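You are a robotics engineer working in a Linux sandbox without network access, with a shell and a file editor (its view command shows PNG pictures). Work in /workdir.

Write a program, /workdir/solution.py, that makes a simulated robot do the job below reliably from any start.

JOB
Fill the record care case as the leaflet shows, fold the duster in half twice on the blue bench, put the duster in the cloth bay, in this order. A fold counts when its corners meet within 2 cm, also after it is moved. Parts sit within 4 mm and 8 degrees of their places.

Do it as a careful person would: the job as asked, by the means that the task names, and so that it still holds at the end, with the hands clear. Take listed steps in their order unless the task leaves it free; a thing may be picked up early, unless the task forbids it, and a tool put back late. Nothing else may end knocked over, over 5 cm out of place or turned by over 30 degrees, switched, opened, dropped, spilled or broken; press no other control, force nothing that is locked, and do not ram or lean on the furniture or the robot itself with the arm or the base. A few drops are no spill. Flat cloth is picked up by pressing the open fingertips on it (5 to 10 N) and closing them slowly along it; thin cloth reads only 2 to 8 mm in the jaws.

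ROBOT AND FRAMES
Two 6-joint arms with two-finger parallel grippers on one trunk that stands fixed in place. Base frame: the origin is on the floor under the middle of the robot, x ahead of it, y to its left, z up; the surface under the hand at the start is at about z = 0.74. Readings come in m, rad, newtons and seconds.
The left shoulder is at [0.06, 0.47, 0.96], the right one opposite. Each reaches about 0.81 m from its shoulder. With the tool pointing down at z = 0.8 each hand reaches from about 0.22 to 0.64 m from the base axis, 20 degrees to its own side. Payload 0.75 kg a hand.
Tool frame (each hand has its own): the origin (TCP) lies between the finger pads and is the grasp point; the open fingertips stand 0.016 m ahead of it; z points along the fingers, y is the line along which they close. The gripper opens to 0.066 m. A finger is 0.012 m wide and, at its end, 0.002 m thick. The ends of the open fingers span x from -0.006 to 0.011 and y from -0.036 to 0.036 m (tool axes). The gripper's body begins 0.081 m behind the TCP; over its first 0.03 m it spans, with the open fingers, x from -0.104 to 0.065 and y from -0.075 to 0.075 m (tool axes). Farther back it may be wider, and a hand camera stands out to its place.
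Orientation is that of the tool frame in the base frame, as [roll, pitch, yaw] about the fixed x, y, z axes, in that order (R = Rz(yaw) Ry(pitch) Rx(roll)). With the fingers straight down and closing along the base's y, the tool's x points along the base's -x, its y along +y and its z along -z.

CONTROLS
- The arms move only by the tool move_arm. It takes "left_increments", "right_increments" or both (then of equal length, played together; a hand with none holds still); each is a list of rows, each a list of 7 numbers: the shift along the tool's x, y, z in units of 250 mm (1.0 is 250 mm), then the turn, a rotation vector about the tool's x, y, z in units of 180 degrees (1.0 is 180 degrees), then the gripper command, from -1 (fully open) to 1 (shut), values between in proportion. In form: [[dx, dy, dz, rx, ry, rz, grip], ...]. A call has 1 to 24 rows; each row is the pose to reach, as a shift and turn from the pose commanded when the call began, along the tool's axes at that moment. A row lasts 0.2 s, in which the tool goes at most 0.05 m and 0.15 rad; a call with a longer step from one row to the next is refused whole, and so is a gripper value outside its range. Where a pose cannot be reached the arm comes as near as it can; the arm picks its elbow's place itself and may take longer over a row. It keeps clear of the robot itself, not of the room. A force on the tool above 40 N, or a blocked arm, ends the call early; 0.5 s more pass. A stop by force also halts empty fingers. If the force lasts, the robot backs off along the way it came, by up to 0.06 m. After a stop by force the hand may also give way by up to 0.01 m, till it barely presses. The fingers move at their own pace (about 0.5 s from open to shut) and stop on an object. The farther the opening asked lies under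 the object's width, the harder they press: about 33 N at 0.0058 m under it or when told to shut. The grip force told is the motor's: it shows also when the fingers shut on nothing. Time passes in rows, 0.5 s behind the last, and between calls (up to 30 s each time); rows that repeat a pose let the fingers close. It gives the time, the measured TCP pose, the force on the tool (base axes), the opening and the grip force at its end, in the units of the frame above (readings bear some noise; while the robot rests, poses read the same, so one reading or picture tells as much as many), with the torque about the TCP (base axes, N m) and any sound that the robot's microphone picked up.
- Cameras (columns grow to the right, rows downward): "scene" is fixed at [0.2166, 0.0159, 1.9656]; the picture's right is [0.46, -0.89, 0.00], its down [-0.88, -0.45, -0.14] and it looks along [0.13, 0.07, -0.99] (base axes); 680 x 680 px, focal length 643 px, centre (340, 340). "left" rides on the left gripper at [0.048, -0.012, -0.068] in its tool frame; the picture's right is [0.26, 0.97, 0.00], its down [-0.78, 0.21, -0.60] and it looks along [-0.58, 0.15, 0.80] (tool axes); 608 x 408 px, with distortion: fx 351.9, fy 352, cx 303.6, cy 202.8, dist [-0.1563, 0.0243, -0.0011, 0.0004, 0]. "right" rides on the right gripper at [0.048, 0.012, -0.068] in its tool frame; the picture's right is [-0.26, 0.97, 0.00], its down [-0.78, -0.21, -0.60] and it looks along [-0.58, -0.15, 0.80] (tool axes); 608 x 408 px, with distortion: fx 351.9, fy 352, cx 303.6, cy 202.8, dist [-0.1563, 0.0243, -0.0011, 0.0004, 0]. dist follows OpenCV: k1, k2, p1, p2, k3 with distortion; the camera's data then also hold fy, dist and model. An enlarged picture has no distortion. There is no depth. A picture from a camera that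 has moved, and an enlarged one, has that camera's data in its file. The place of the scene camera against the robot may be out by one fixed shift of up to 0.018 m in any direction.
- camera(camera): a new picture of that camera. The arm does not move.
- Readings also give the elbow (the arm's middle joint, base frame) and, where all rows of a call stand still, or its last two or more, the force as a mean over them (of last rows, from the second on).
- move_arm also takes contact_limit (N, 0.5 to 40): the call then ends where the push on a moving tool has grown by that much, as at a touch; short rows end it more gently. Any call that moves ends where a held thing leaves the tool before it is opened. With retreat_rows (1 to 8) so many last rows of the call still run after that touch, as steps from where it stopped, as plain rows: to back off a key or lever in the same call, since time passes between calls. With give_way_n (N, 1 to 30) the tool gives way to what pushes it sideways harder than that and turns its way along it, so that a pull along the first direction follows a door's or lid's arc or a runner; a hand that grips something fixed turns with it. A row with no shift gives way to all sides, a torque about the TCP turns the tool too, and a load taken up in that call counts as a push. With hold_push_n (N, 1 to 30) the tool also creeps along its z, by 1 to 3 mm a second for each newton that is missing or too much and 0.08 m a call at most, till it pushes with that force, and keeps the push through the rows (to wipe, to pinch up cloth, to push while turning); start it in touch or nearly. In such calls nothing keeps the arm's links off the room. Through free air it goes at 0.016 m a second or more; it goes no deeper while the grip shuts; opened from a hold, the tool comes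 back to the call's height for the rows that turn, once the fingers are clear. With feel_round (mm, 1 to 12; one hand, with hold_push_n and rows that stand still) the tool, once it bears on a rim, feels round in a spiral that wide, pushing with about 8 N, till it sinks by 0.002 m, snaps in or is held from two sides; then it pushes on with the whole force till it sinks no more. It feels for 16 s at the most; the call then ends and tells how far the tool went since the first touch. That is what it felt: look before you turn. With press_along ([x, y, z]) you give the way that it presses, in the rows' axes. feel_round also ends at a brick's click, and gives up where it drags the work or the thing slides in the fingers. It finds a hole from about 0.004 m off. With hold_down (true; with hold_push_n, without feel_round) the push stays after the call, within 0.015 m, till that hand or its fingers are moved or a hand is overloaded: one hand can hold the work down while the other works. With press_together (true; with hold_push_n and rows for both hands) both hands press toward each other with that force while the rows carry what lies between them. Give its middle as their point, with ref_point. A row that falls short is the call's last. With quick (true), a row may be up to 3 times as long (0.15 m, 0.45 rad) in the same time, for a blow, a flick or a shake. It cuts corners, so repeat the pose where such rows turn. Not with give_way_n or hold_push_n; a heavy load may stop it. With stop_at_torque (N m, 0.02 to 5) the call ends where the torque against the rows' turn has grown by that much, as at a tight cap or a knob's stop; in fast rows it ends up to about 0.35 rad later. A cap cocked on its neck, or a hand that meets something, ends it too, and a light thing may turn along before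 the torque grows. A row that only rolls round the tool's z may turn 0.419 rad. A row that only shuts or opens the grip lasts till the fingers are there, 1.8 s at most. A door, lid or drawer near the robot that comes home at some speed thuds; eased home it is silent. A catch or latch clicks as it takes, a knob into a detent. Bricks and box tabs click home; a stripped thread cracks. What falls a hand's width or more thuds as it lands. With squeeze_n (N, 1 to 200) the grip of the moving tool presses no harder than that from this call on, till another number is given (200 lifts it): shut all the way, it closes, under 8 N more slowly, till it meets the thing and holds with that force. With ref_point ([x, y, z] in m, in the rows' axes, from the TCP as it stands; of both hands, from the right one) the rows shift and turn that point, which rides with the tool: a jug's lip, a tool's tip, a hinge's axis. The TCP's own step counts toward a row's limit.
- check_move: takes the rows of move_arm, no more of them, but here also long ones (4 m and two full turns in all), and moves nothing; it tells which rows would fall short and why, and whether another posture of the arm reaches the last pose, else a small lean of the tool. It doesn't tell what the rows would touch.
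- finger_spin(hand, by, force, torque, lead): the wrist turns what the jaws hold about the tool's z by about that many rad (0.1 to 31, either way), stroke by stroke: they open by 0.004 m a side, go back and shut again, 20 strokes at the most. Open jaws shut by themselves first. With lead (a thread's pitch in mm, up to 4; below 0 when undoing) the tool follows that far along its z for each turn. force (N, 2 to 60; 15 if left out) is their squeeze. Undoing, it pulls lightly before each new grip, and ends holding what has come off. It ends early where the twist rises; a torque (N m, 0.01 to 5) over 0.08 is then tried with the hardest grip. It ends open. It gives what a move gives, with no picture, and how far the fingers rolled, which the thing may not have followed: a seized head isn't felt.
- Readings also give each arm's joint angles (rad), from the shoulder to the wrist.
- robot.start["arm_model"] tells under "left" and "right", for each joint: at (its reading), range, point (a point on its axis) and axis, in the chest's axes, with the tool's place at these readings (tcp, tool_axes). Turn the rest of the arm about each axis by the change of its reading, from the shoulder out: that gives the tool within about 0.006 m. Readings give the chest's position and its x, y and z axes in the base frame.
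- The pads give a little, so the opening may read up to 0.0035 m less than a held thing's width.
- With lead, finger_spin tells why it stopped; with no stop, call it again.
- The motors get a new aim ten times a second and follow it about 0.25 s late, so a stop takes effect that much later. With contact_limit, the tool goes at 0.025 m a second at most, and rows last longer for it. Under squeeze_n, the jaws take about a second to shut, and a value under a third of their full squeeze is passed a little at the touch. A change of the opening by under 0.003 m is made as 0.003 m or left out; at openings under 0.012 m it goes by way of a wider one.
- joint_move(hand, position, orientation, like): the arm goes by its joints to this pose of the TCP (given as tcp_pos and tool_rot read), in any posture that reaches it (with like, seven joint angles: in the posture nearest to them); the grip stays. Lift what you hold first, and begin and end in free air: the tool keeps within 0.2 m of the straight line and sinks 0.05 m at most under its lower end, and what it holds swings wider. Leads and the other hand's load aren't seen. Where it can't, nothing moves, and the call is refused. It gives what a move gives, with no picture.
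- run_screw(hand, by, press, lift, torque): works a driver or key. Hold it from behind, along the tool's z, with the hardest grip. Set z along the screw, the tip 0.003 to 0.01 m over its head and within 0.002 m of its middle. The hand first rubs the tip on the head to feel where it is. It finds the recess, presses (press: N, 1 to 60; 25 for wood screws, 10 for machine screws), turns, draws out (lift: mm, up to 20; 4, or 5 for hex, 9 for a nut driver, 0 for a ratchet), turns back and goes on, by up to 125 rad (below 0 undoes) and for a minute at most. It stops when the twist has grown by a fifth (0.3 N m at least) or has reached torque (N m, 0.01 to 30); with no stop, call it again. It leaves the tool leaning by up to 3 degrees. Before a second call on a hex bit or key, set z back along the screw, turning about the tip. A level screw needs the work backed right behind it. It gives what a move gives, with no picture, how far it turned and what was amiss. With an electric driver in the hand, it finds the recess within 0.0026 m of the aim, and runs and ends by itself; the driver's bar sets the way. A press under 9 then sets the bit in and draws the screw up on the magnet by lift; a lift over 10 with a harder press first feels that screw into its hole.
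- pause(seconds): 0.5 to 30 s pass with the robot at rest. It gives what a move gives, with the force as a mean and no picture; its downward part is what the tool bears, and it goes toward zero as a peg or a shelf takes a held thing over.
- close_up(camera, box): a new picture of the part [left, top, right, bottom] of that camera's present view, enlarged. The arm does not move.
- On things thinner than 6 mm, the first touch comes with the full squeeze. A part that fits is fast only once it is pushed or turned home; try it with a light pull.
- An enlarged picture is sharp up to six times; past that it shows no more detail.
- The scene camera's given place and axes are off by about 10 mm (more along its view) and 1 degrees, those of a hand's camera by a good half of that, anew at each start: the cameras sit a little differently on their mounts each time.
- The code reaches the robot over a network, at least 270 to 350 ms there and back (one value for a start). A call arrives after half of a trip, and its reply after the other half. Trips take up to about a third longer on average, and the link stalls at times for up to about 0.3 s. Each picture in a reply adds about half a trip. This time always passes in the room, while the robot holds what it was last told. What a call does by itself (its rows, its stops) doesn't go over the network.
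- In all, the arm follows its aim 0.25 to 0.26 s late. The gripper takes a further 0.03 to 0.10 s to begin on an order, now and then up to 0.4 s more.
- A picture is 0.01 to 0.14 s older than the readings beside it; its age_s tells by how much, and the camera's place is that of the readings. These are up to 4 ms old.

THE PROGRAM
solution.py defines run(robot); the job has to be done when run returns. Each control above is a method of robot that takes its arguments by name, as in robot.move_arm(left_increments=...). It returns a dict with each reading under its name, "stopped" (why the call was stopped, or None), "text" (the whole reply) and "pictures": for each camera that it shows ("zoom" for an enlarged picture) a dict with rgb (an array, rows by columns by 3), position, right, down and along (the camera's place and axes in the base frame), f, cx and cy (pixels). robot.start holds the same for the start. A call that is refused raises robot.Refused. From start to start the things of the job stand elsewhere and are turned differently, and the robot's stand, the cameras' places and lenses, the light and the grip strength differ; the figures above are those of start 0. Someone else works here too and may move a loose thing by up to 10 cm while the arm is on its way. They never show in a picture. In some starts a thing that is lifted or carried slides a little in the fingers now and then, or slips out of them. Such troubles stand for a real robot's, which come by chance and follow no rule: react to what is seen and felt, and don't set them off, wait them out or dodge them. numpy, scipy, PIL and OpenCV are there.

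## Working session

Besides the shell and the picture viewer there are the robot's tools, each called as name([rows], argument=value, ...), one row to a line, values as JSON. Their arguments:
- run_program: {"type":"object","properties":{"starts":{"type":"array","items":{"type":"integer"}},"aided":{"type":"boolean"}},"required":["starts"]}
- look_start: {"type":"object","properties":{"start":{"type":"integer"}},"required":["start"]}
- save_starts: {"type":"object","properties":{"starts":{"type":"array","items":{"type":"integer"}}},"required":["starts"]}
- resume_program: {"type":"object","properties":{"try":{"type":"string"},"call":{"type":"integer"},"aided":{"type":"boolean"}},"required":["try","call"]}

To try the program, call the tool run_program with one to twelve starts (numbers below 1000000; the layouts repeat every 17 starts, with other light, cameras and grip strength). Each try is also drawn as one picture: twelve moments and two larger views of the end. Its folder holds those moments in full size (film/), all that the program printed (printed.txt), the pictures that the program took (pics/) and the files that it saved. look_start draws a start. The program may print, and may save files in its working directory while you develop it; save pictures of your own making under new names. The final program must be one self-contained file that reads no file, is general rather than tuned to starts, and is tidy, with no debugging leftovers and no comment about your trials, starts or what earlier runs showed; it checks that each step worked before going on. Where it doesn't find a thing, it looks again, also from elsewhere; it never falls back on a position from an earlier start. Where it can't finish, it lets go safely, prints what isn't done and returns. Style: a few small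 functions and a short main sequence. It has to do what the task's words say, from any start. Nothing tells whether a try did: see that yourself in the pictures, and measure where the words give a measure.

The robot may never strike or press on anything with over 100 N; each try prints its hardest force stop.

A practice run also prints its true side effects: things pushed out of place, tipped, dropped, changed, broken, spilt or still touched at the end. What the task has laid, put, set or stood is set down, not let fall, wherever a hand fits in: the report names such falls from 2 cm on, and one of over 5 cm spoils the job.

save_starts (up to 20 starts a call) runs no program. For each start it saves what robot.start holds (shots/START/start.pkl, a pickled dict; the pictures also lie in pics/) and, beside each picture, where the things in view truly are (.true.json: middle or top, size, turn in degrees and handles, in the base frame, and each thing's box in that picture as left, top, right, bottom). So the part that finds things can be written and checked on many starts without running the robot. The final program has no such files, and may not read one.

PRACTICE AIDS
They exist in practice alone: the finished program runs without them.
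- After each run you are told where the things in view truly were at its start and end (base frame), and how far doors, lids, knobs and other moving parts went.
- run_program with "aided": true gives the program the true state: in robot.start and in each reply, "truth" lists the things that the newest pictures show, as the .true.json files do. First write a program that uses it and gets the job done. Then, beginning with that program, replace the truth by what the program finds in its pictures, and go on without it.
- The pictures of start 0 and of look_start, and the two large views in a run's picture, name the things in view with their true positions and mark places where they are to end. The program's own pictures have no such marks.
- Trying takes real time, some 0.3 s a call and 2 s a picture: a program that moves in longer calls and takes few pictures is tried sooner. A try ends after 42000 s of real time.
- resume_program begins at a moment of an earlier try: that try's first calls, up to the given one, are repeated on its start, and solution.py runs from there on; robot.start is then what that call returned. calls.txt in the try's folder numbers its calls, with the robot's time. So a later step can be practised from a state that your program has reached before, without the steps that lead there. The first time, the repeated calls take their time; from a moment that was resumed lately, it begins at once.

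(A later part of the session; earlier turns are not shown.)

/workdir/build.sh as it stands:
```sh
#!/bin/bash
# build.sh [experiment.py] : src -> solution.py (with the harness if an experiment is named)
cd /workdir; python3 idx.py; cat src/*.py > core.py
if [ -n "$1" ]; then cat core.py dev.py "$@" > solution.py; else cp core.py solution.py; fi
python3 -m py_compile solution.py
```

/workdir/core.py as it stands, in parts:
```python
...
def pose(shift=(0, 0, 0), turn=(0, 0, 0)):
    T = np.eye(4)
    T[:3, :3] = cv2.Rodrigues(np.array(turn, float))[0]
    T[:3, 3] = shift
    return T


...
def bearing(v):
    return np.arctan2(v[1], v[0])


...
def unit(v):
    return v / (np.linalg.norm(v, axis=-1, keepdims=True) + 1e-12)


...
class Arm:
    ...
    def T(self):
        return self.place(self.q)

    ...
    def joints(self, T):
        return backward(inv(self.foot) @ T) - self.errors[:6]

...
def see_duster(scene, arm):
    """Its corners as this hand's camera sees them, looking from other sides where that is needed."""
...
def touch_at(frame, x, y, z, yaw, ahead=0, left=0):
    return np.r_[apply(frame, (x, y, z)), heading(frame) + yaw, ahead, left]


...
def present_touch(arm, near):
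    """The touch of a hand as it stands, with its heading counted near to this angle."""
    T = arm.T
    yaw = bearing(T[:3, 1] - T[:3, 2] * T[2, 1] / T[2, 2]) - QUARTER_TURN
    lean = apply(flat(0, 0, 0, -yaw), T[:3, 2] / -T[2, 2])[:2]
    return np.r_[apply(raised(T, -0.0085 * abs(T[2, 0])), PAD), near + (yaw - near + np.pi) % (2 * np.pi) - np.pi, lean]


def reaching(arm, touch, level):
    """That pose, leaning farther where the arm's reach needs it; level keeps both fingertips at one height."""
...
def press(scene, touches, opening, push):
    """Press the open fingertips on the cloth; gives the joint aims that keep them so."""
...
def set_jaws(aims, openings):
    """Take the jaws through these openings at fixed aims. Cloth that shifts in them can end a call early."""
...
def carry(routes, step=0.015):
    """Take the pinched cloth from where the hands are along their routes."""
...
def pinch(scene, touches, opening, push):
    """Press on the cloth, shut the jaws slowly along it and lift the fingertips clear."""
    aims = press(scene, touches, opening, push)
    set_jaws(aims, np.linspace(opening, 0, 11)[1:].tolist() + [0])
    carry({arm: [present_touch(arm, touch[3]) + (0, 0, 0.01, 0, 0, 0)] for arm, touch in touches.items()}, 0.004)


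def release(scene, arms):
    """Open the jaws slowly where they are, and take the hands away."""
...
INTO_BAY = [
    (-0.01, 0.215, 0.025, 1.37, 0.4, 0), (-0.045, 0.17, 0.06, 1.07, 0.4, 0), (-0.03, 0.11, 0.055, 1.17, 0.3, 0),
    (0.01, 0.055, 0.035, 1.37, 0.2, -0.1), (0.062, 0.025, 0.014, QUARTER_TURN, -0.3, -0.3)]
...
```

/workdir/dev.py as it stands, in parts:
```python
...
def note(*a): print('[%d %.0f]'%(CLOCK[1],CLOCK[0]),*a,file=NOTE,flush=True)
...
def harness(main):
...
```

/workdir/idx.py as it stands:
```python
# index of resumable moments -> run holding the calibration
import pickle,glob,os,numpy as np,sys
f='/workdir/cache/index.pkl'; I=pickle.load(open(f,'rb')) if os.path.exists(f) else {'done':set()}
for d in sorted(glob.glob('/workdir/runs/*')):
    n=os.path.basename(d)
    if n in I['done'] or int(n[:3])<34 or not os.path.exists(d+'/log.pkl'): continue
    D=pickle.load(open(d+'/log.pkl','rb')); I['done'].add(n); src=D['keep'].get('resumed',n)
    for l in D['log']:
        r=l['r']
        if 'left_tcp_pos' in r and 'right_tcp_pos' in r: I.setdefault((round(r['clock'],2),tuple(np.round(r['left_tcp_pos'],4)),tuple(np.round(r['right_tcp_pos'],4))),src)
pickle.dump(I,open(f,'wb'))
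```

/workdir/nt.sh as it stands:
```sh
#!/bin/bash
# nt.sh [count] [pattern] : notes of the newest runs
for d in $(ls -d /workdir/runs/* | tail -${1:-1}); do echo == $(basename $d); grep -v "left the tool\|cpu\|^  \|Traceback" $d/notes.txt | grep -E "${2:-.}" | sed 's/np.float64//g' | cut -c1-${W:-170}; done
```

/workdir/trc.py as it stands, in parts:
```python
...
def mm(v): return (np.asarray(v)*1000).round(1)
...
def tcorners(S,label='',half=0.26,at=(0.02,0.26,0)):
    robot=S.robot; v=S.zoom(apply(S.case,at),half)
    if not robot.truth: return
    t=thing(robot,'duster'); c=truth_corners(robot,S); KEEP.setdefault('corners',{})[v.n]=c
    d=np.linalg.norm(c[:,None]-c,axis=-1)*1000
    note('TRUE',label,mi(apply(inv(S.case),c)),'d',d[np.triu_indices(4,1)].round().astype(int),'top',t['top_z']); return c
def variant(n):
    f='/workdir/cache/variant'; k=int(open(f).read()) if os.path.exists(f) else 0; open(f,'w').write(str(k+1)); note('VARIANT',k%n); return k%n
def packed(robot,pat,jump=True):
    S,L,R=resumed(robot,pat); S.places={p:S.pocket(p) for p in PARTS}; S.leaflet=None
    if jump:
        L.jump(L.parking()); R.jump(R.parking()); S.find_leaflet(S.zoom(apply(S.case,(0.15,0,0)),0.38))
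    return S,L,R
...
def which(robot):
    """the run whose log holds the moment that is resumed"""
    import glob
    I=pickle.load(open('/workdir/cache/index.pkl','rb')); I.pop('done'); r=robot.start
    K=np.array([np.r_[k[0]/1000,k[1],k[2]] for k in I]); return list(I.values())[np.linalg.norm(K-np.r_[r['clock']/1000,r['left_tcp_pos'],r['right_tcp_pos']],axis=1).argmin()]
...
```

View /workdir/v/a.png

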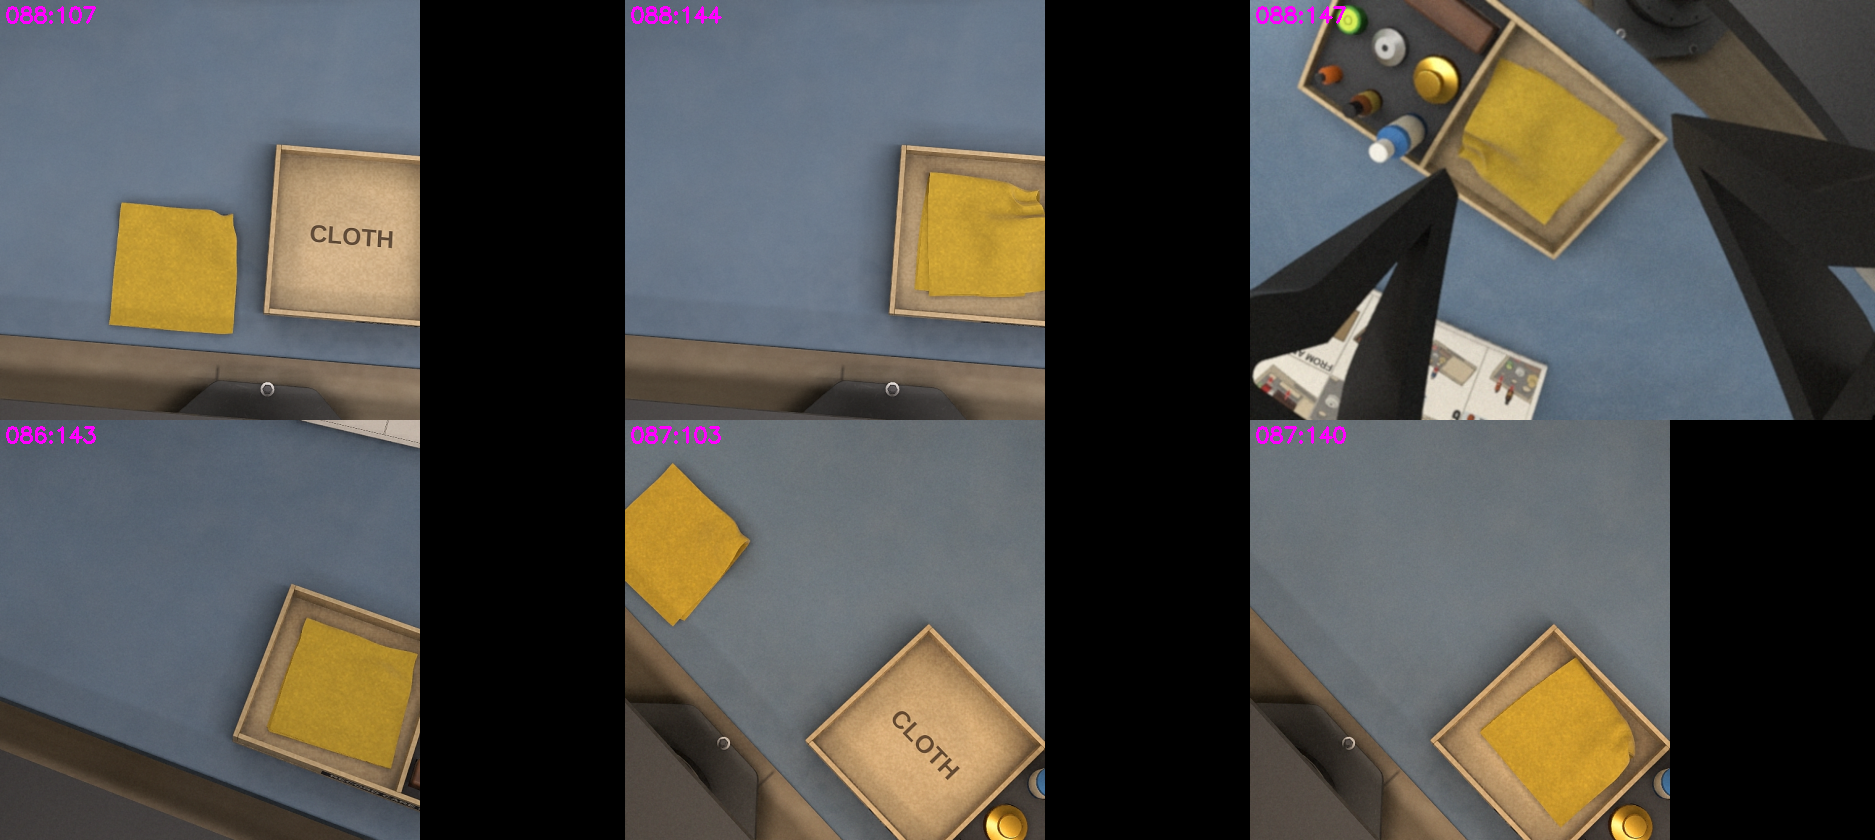

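```bash
cd /workdir && cat > e48.py <<'E'
def anchored(S,a,touch,opening,push):
    aim=press(S,{a:touch},opening,push)[a]; T=reaching(a,touch,True); q0=a.joints(T); out=[]
    for g in np.linspace(opening,0.004,10)[1:].tolist()+[0,0]:
        d=a.joints(T@pose((0,(opening-max(g,0.004))/2,0)))-q0
        set_jaws({a:aim+d+(0.003*np.sign(d[0]),0,0,0,0,0)},[g]); out.append((mm(a.opening).item(),int(1000*(present_touch(a,0)[0]-touch[0]-a.opening/2+opening/2))))
    note('W',*out,a.force)
    carry({a: [present_touch(a, touch[3]) + (0, 0, 0.01, 0, 0, 0)]}, 0.004)
def main(robot):
    V=variant(2); S,L,R=packed(robot,which(robot)); c=see_duster(S,R)
    across, inward = unit(c[2] - c[1]), unit(c[0] - c[1])
    if V==0: anchored(S,R,np.r_[c[1] + 0.015 * across + 0.009 * inward, bearing(across), 0.3, 0.0],0.042,8)
    else: pinch(S,{R:np.r_[c[1] + 0.015 * across + 0.006 * inward, bearing(across), 0.3, 0.0]},0.034,8)
    note('W',R.opening); tcorners(S,'pinched',0.15)
    carry({R: [touch_at(S.case, *touch) for touch in INTO_BAY]}); release(S,[R]); tcorners(S,'END',0.14,(0,0.06,0))
run=harness(main)
E
rm -f cache/variant; ./build.sh trc.py e48.py
```

```text
(no output)
```

resume_program(try="088_start13", call=354, aided=true)

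```text
start 13: the program ran to its end; ended at 1020 s after 36 calls; force stops 0; side effects: none; picture: runs/089_start13/film.png
truly, at the start (base frame, m): wash bottle middle [0.638, -0.093, 0.788], turned -111.0 degrees; stylus fluid bottle middle [0.619, -0.221, 0.771], turned -73.0 degrees; stylus brush middle [0.531, -0.366, 0.761], turned -85.0 degrees; record weight middle [0.562, -0.07, 0.762], turned -89.0 degrees; single adapter middle [0.554, -0.191, 0.754], turned -86.0 degrees; bubble level middle [0.539, -0.275, 0.753], turned -87.0 degrees; record brush middle [0.565, 0.021, 0.755], turned -96.0 degrees; spare stylus pod middle [0.663, -0.292, 0.756], turned -109.0 degrees; duster middle [0.47, 0.271, 0.742], its own corners [[0.301, 0.39, 0.741], [0.341, 0.115, 0.741], [0.637, 0.146, 0.741], [0.594, 0.439, 0.741]], 98% lying open; blue bench top [0.625, 0.1, 0.74], turned -90.0 degrees; cloth bay top [0.4, -0.071, 0.746], turned -90.0 degrees; record care case middle [0.4, -0.155, 0.755], turned -90.0 degrees
truly, at the end (base frame, m): wash bottle middle [0.467, -0.201, 0.794], turned -37.0 degrees; stylus fluid bottle middle [0.468, -0.256, 0.777], turned -118.0 degrees; stylus brush middle [0.466, -0.309, 0.767], turned 35.0 degrees; record weight middle [0.401, -0.203, 0.768], turned -59.0 degrees; single adapter middle [0.401, -0.264, 0.76], turned 19.0 degrees; bubble level middle [0.4, -0.313, 0.759], turned 3.0 degrees; record brush middle [0.335, -0.225, 0.761], turned 90.0 degrees; spare stylus pod middle [0.334, -0.308, 0.762], turned -180.0 degrees; duster middle [0.405, -0.068, 0.749], its own corners [[0.344, 0.014, 0.747], [0.341, 0.005, 0.749], [0.34, 0.007, 0.748], [0.344, 0.011, 0.748]], 26% lying open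; blue bench top [0.625, 0.1, 0.74], turned -90.0 degrees; cloth bay top [0.4, -0.071, 0.746], turned -90.0 degrees
```

resume_program(try="088_start13", call=354, aided=true)

```text
start 13: the program ran to its end; ended at 1024 s after 36 calls; force stops 0; side effects: none; picture: runs/090_start13/film.png
truly, at the start (base frame, m): wash bottle middle [0.638, -0.093, 0.788], turned -111.0 degrees; stylus fluid bottle middle [0.619, -0.221, 0.771], turned -73.0 degrees; stylus brush middle [0.531, -0.366, 0.761], turned -85.0 degrees; record weight middle [0.562, -0.07, 0.762], turned -89.0 degrees; single adapter middle [0.554, -0.191, 0.754], turned -86.0 degrees; bubble level middle [0.539, -0.275, 0.753], turned -87.0 degrees; record brush middle [0.565, 0.021, 0.755], turned -96.0 degrees; spare stylus pod middle [0.663, -0.292, 0.756], turned -109.0 degrees; duster middle [0.47, 0.271, 0.742], its own corners [[0.301, 0.39, 0.741], [0.341, 0.115, 0.741], [0.637, 0.146, 0.741], [0.594, 0.439, 0.741]], 98% lying open; blue bench top [0.625, 0.1, 0.74], turned -90.0 degrees; cloth bay top [0.4, -0.071, 0.746], turned -90.0 degrees; record care case middle [0.4, -0.155, 0.755], turned -90.0 degrees
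truly, at the end (base frame, m): wash bottle middle [0.467, -0.201, 0.794], turned -37.0 degrees; stylus fluid bottle middle [0.468, -0.256, 0.777], turned -118.0 degrees; stylus brush middle [0.466, -0.309, 0.767], turned 35.0 degrees; record weight middle [0.401, -0.203, 0.768], turned -59.0 degrees; single adapter middle [0.401, -0.264, 0.76], turned 19.0 degrees; bubble level middle [0.4, -0.313, 0.759], turned 3.0 degrees; record brush middle [0.335, -0.225, 0.761], turned 90.0 degrees; spare stylus pod middle [0.334, -0.308, 0.762], turned -180.0 degrees; duster middle [0.403, -0.067, 0.749], its own corners [[0.343, 0.016, 0.747], [0.34, 0.008, 0.749], [0.34, 0.009, 0.748], [0.344, 0.013, 0.748]], 26% lying open; blue bench top [0.625, 0.1, 0.74], turned -90.0 degrees; cloth bay top [0.4, -0.071, 0.746], turned -90.0 degrees
```

```bash
cd /workdir && W=220 ./nt.sh 2 'W |press|TRUE (pin|END)|REPLY|RETRY|Err|Unf|Retry'
```

```text
== 089_start13
[12 976] pressed [('r', '[3,3,3]', 'roll', (0.002), 'lean', 0.6, 16.0)]
[24 993] W (38.1, 4) (33.3, 5) (29.0, 5) (24.8, 5) (20.3, 6) (15.7, 6) (11.5, 6) (7.3, 7) (3.5, 8) (2.1, 9) (2.1, 9) [ 4.3  3.  14.7]
[25 995] W 0.0021
[26 995] TRUE pinched [[-126,365,1],[-127,367,4],[-127,368,3],[-126,366,2]] d [4 4 1 1 2 2] top 0.763
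[36 1019] TRUE END [[-56,169,7],[-59,160,9],[-60,162,8],[-56,166,8]] d [10  8  3  2  7  6] top 0.765
== 090_start13
[12 975] pressed [('r', '[3,4,3]', 'roll', (0.003), 'lean', 0.62, 16.0)]
[25 995] W 0.0021
[26 995] TRUE pinched [[-118,362,1],[-119,363,3],[-119,364,2],[-117,363,1]] d [2 2 1 1 3 2] top 0.766
[36 1023] TRUE END [[-57,171,7],[-60,163,9],[-60,164,8],[-56,168,8]] d [9 8 3 1 6 6] top 0.768
```

```bash
cd /workdir && wc -l src/*.py && cat build.sh
```

```text
  112 src/10_geometry.py
  168 src/20_vision.py
  189 src/25_parts.py
  260 src/30_arm.py
  149 src/35_scene.py
  153 src/40_plan.py
  182 src/50_pack.py
  318 src/60_cloth.py
 1531 total
#!/bin/bash
# build.sh [experiment.py] : src -> solution.py (with the harness if an experiment is named)
cd /workdir; python3 idx.py; cat src/*.py > core.py
if [ -n "$1" ]; then cat core.py dev.py "$@" > solution.py; else cp core.py solution.py; fi
python3 -m py_compile solution.py
```

```bash
cd /workdir && cat src/10_geometry.py src/20_vision.py
```

```text
"""Fill the record care case, fold the duster twice and lay it in the cloth bay.

All poses are 4x4 matrices in one room frame: that of the scene camera, levelled on the case.
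The case also serves as the target on which both arms are calibrated.
"""
from collections import namedtuple
from contextlib import suppress
from copy import copy
from functools import cache
from itertools import product

import cv2
import numpy as np
from scipy.optimize import least_squares
from scipy.spatial import ConvexHull
from scipy.spatial.transform import Rotation

BENCH = 0.74


class Unfinished(Exception):
    """A step of the job could not be done."""


class Retry(Exception):
    """Things are not as they were seen, or an arm was stopped; the step begins anew with a fresh look."""


# ---------------------------------------------------------------- geometry

def pose(shift=(0, 0, 0), turn=(0, 0, 0)):
    T = np.eye(4)
    T[:3, :3] = cv2.Rodrigues(np.array(turn, float))[0]
    T[:3, 3] = shift
    return T


def flat(x, y, z, yaw=0.0):
    return pose((x, y, z), (0, 0, yaw))


def inv(T):
    U = np.eye(4)
    U[:3, :3] = T[:3, :3].T
    U[:3, 3] = -U[:3, :3] @ T[:3, 3]
    return U


def apply(T, points):
    return np.asarray(points) @ T[:3, :3].T + T[:3, 3]


def twist(T):
    """Shift and rotation vector of a pose."""
    return np.r_[T[:3, 3], Rotation.from_matrix(T[:3, :3]).as_rotvec()]


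def bearing(v):
    return np.arctan2(v[1], v[0])


def heading(T):
    return bearing(T[:, 0])


def raised(T, height):
    return pose((0, 0, height)) @ T


def blend(A, B, share):
    step = share * twist(inv(A) @ B)
    return A @ pose(step[:3], step[3:])


def tool(point, yaw, tilt=0.0):
    """Tool pose with the fingers down, leaning by tilt toward the heading yaw; they close across it."""
    return pose(point, (0, 0, yaw)) @ pose(turn=(0, np.pi - tilt, 0))


def unit(v):
    return v / (np.linalg.norm(v, axis=-1, keepdims=True) + 1e-12)


def lift(points, z):
    return np.c_[points, np.broadcast_to(z, len(points))]


def grid(*axes):
    return np.stack(np.meshgrid(*axes, indexing="ij"), -1).reshape(-1, len(axes))


def outside(core, radius, points):
    """Signed distance in the plane from a rectangle of half size core, grown by radius."""
    d = np.abs(points[..., :2]) - core
    return np.linalg.norm(np.maximum(d, 0), axis=-1) + np.minimum(d.max(-1), 0) - radius


def outline(core, radius, spacing):
    """Points round that grown rectangle, and their outward normals."""
    points, normals = [], []
    if radius > 0:
        count = 4 * int(np.ceil(radius * np.pi / 2 / spacing))
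        angle = (np.arange(count) + 0.5) * 2 * np.pi / count
        normals.append(np.c_[np.cos(angle), np.sin(angle)])
        points.append(np.sign(normals[0]) * core + radius * normals[0])
    for axis, sign in product((0, 1), (-1, 1)):
        count = int(2 * core[1 - axis] / spacing)
        along = ((np.arange(count) + 0.5) / max(count, 1) * 2 - 1) * core[1 - axis]
        normals.append(np.tile(sign * np.eye(2)[axis], (count, 1)))
        points.append(normals[-1] * (core[axis] + radius) + np.outer(along, np.eye(2)[1 - axis]))
    return np.vstack(points), np.vstack(normals)


# ---------------------------------------------------------------- pictures

class View:
    """A picture with its lens and its camera's pose: as told, and as corrected (T)."""

    def __init__(self, picture):
        self.rgb = picture["rgb"]
        self.smooth = cv2.GaussianBlur(self.rgb.astype(np.float32), (0, 0), 0.8)
        self.focal = np.array([picture["f"], picture.get("fy", picture["f"])])
        self.centre = np.array([picture["cx"], picture["cy"]]) - 0.5
        self.dist = np.array(picture.get("dist", np.zeros(5)), float)
        axes = np.column_stack([picture[k] for k in ("right", "down", "along")])
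        self.told = self.T = pose(picture["position"], Rotation.from_matrix(axes).as_rotvec())
        self.hidden = np.zeros(self.rgb.shape[:2], np.uint8)
        sample = self.smooth[::8, ::8].reshape(-1, 3) + 8
        blue = sample[:, 2] / sample[:, 0]
        self.bench = np.median(sample[blue >= np.quantile(blue, 0.7)], axis=0)  # the bluest large thing in a wide view

    def project(self, points):
        d = (points - self.T[:3, 3]) @ self.T[:3, :3]
        depth = np.maximum(d[..., 2], 1e-3)
        x, y = d[..., 0] / depth, d[..., 1] / depth
        k1, k2, p1, p2, k3 = self.dist
        r2 = np.minimum(x * x + y * y, 2.0)
        gain = 1 + r2 * (k1 + r2 * (k2 + r2 * k3))
        bent = [x * gain + 2 * p1 * x * y + p2 * (r2 + 2 * x * x), y * gain + 2 * p2 * x * y + p1 * (r2 + 2 * y * y)]
        return np.stack(bent, -1) * self.focal + self.centre

    def shows(self, pixels, margin=3):
        height, width = self.hidden.shape
        u, v = np.moveaxis(np.clip(pixels, 0, (width - 1, height - 1)).astype(int), -1, 0)
        return (u >= margin) & (u < width - margin) & (v >= margin) & (v < height - margin) & (self.hidden[v, u] == 0)

    def colours(self, pixels):
        """Colours at a table of pixels (rows x columns x 2)."""
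        return cv2.remap(self.smooth, pixels.astype(np.float32), None, cv2.INTER_LINEAR, borderMode=cv2.BORDER_REPLICATE)

    def tints(self, pixels):
        """Those colours against that of the bench, as PAINTS has them."""
        return np.log((self.colours(pixels) + 8) / self.bench) @ np.array([[3, 0, 1], [-3, -3, 1], [0, 3, 1]]) / 3

    def top_view(self, xs, ys, z):
        """The picture as a map of the plane at height z, and where it is known."""
        pixels = self.project(lift(grid(xs, ys), z)).reshape(len(xs), len(ys), 2)
        return self.colours(pixels), self.shows(pixels)


def edge_pixels(view, edges, T):
    """Those edge points of a model at T that the view can see, with their pixels and normals there."""
    points, tangents = edges(apply(inv(T), view.T[:3, 3]))
    pixels = view.project(apply(T, points))
    along = unit(view.project(apply(T, points + 1e-4 * tangents)) - pixels)
    seen = view.shows(pixels)
    return points[seen], pixels[seen], along[seen] @ [[0, -1], [1, 0]]


def find_edges(view, pixels, normals, span, signed):
    """Offset and strength of the sharpest step in colour (signed: rise in red) along each normal."""
    steps = np.arange(-span - 1, span + 1.01, 0.5)
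    line = pixels[:, None] + steps[:, None] * normals[:, None]
    side = (normals @ [[0, 1], [-1, 0]])[:, None]
    profile = sum(view.colours(line + k * side) for k in (-1, 0, 1)) / 3
    rise = profile[:, 2:] - profile[:, :-2]
    rise = rise[..., 0] if signed else np.linalg.norm(rise, axis=-1) / 1.5
    peak = (rise[:, 1:-1] >= rise[:, :-2]) & (rise[:, 1:-1] >= rise[:, 2:])
    merit = peak * np.sqrt(np.maximum(rise[:, 1:-1], 0)) * np.exp(-0.7 * (steps[2:-2] / span) ** 2)
    best = merit.argmax(1)
    a, b, c = (rise[np.arange(len(best)), best + k] for k in range(3))
    offset = steps[best + 2] + 0.25 * np.clip((a - c) / np.minimum(a - 2 * b + c, -1e-6), -1, 1)
    return offset, np.where(merit.max(1) > 0, b, 0)


def align(view, edges, T, sigma, spans, signed=False):
    """Move a model from T, about as far as sigma allows, till its edges lie on those of the picture.

    Gives the pose, the share of its edges that were found there, and the pose's information matrix.
    """
    start, prior, share, information = T, np.diag(1 / np.square(sigma)), 0.0, np.zeros((6, 6))
    for span in spans:
        points, pixels, normals = edge_pixels(view, edges, T)
        if len(points) < 25:
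            return T, 0.0, information
        offset, strength = find_edges(view, pixels, normals, span, signed)
        moved = [view.project(apply(T @ pose(d[:3], d[3:]), points)) for d in 1e-6 * np.eye(6)]
        J = ((np.array(moved) - pixels) * normals).sum(-1).T / 1e-6
        drift, step = twist(inv(start) @ T), np.zeros(6)
        for scale in span / np.array([1.5, 2.5, 4, 4]):
            weight = np.clip((strength - 1.5) / 6, 0, 1) / (1 + ((offset - J @ step) / scale) ** 2) / scale ** 2
            information = J.T @ (weight[:, None] * J) / 4
            step = np.linalg.solve(information + prior, J.T @ (weight * offset) / 4 - prior @ drift)
        T = T @ pose(step[:3], step[3:])
        share = np.mean((np.abs(offset - J @ step) < span / 2) & (strength > 3))
    return T, share, information


# ---------------------------------------------------------------- the case

FLOOR, FOAM, RIM = 0.006, 0.018, 0.030
DEPTH = FOAM - FLOOR
CASE = np.array([0.1025, 0.185])
TRAY = (0.0, -0.098), (0.0965, 0.081), 0.0
BAY = (0.0, 0.084), (0.0965, 0.095), 0.0
POCKETS = {  # middle, half size and radius, in the order of the leaflet
    "bubble level": ((0.0, -0.158), (0, 0), 0.015),
    "single adapter": ((0.0, -0.109), (0, 0), 0.020),
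    "record weight": ((0.0, -0.049), (0, 0), 0.026),
    "spare stylus pod": ((-0.066, -0.154), (0.016, 0.016), 0.0),
    "record brush": ((-0.066, -0.070), (0.017, 0.047), 0.0),
    "stylus fluid bottle": ((0.066, -0.102), (0, 0), 0.013),
    "stylus brush": ((0.066, -0.154), (0, 0), 0.010),
    "wash bottle": ((0.066, -0.046), (0, 0), 0.018),
}


def within(shape, points):
    middle, core, radius = shape
    return -outside(core, radius, points[..., :2] - middle)


def case_edges(eye):
    """The edges of the case that can be seen from eye, each directed with its lighter side to the left."""
    found = []

    def depth(shape, points, z):
        return within(shape, eye + (points - eye) * (z - eye[2]) / (points[:, 2:] - eye[2]))

    def add(points, lighter, seen):
        found.append((points[seen], lift(lighter[seen] @ [[0, -1], [1, 0]], 0)))

    for pocket in POCKETS.values():
        points, out = outline(pocket[1], pocket[2], 0.003)
        top, bottom = lift(points + pocket[0], FOAM), lift(points + pocket[0], FLOOR)
        add(top, -out, (depth(pocket, top, FLOOR) > 0.001) & (depth(TRAY, top, RIM) > 0.001))
        add(top, out, (depth(pocket, top, FLOOR) < -0.003) & (depth(TRAY, top, RIM) > 0.001))
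        add(bottom, -out, (depth(pocket, bottom, FOAM) > 0.001) & (depth(TRAY, bottom, RIM) > 0.001))
    points, out = outline(CASE, 0, 0.006)
    add(lift(points, RIM), -out, ((eye[:2] - points) * out).sum(1) < -0.005)
    points, out = outline(TRAY[1], 0, 0.006)
    facing = ((eye[:2] - points - TRAY[0]) * out).sum(1)
    add(lift(points + TRAY[0], RIM), out, facing > 0.005)
    add(lift(points + TRAY[0], FOAM), out, facing < -0.005)
    return tuple(np.vstack(part) for part in zip(*found))


def match_case(view, around, span, yaws):
    """Where a map of the case's light wood best matches the view, within span of a point."""
    cell, half = 0.004, 0.22
    ticks = np.arange(-span - half, span + half, cell)
    colours, known = view.top_view(around[0] + ticks, around[1] + ticks, BENCH + FOAM)
    wood = np.clip((colours[..., 0] - 0.75 * colours[..., 2]) / np.median(view.smooth[..., 1]), 0.25, 0.6)
    wood = np.where(known, wood - 0.4, 0).astype(np.float32)
    inner, best = np.arange(-half, half, cell), (-np.inf,)
    for yaw in yaws:
        points = apply(flat(0, 0, 0, -yaw), lift(grid(inner, inner), 0))
        light = (within(TRAY, points) < 0) | np.any([within(p, points) > 0.001 for p in POCKETS.values()], axis=0)
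        edge = outside(CASE, 0, points)
        model = np.where(edge < 0, np.where(within(BAY, points) > 0.01, 0.3, 2.0 * light - 1), -1.0 * (edge < 0.012))
        scores = cv2.matchTemplate(wood, model.reshape(len(inner), -1).astype(np.float32), cv2.TM_CCORR)
        _, score, _, (column, row) = cv2.minMaxLoc(scores)
        if score > best[0]:
            best = score, flat(around[0] + ticks[row] + half, around[1] + ticks[column] + half, BENCH, yaw)
    return best[1]


def fit_case(view, guess, sigma=(0.02, 0.02, 0.02, 0.05, 0.05, 0.1), spans=(12, 9, 6, 4, 2.5, 1.5, 1.5)):
    return align(view, case_edges, guess, sigma, spans, signed=True)
```

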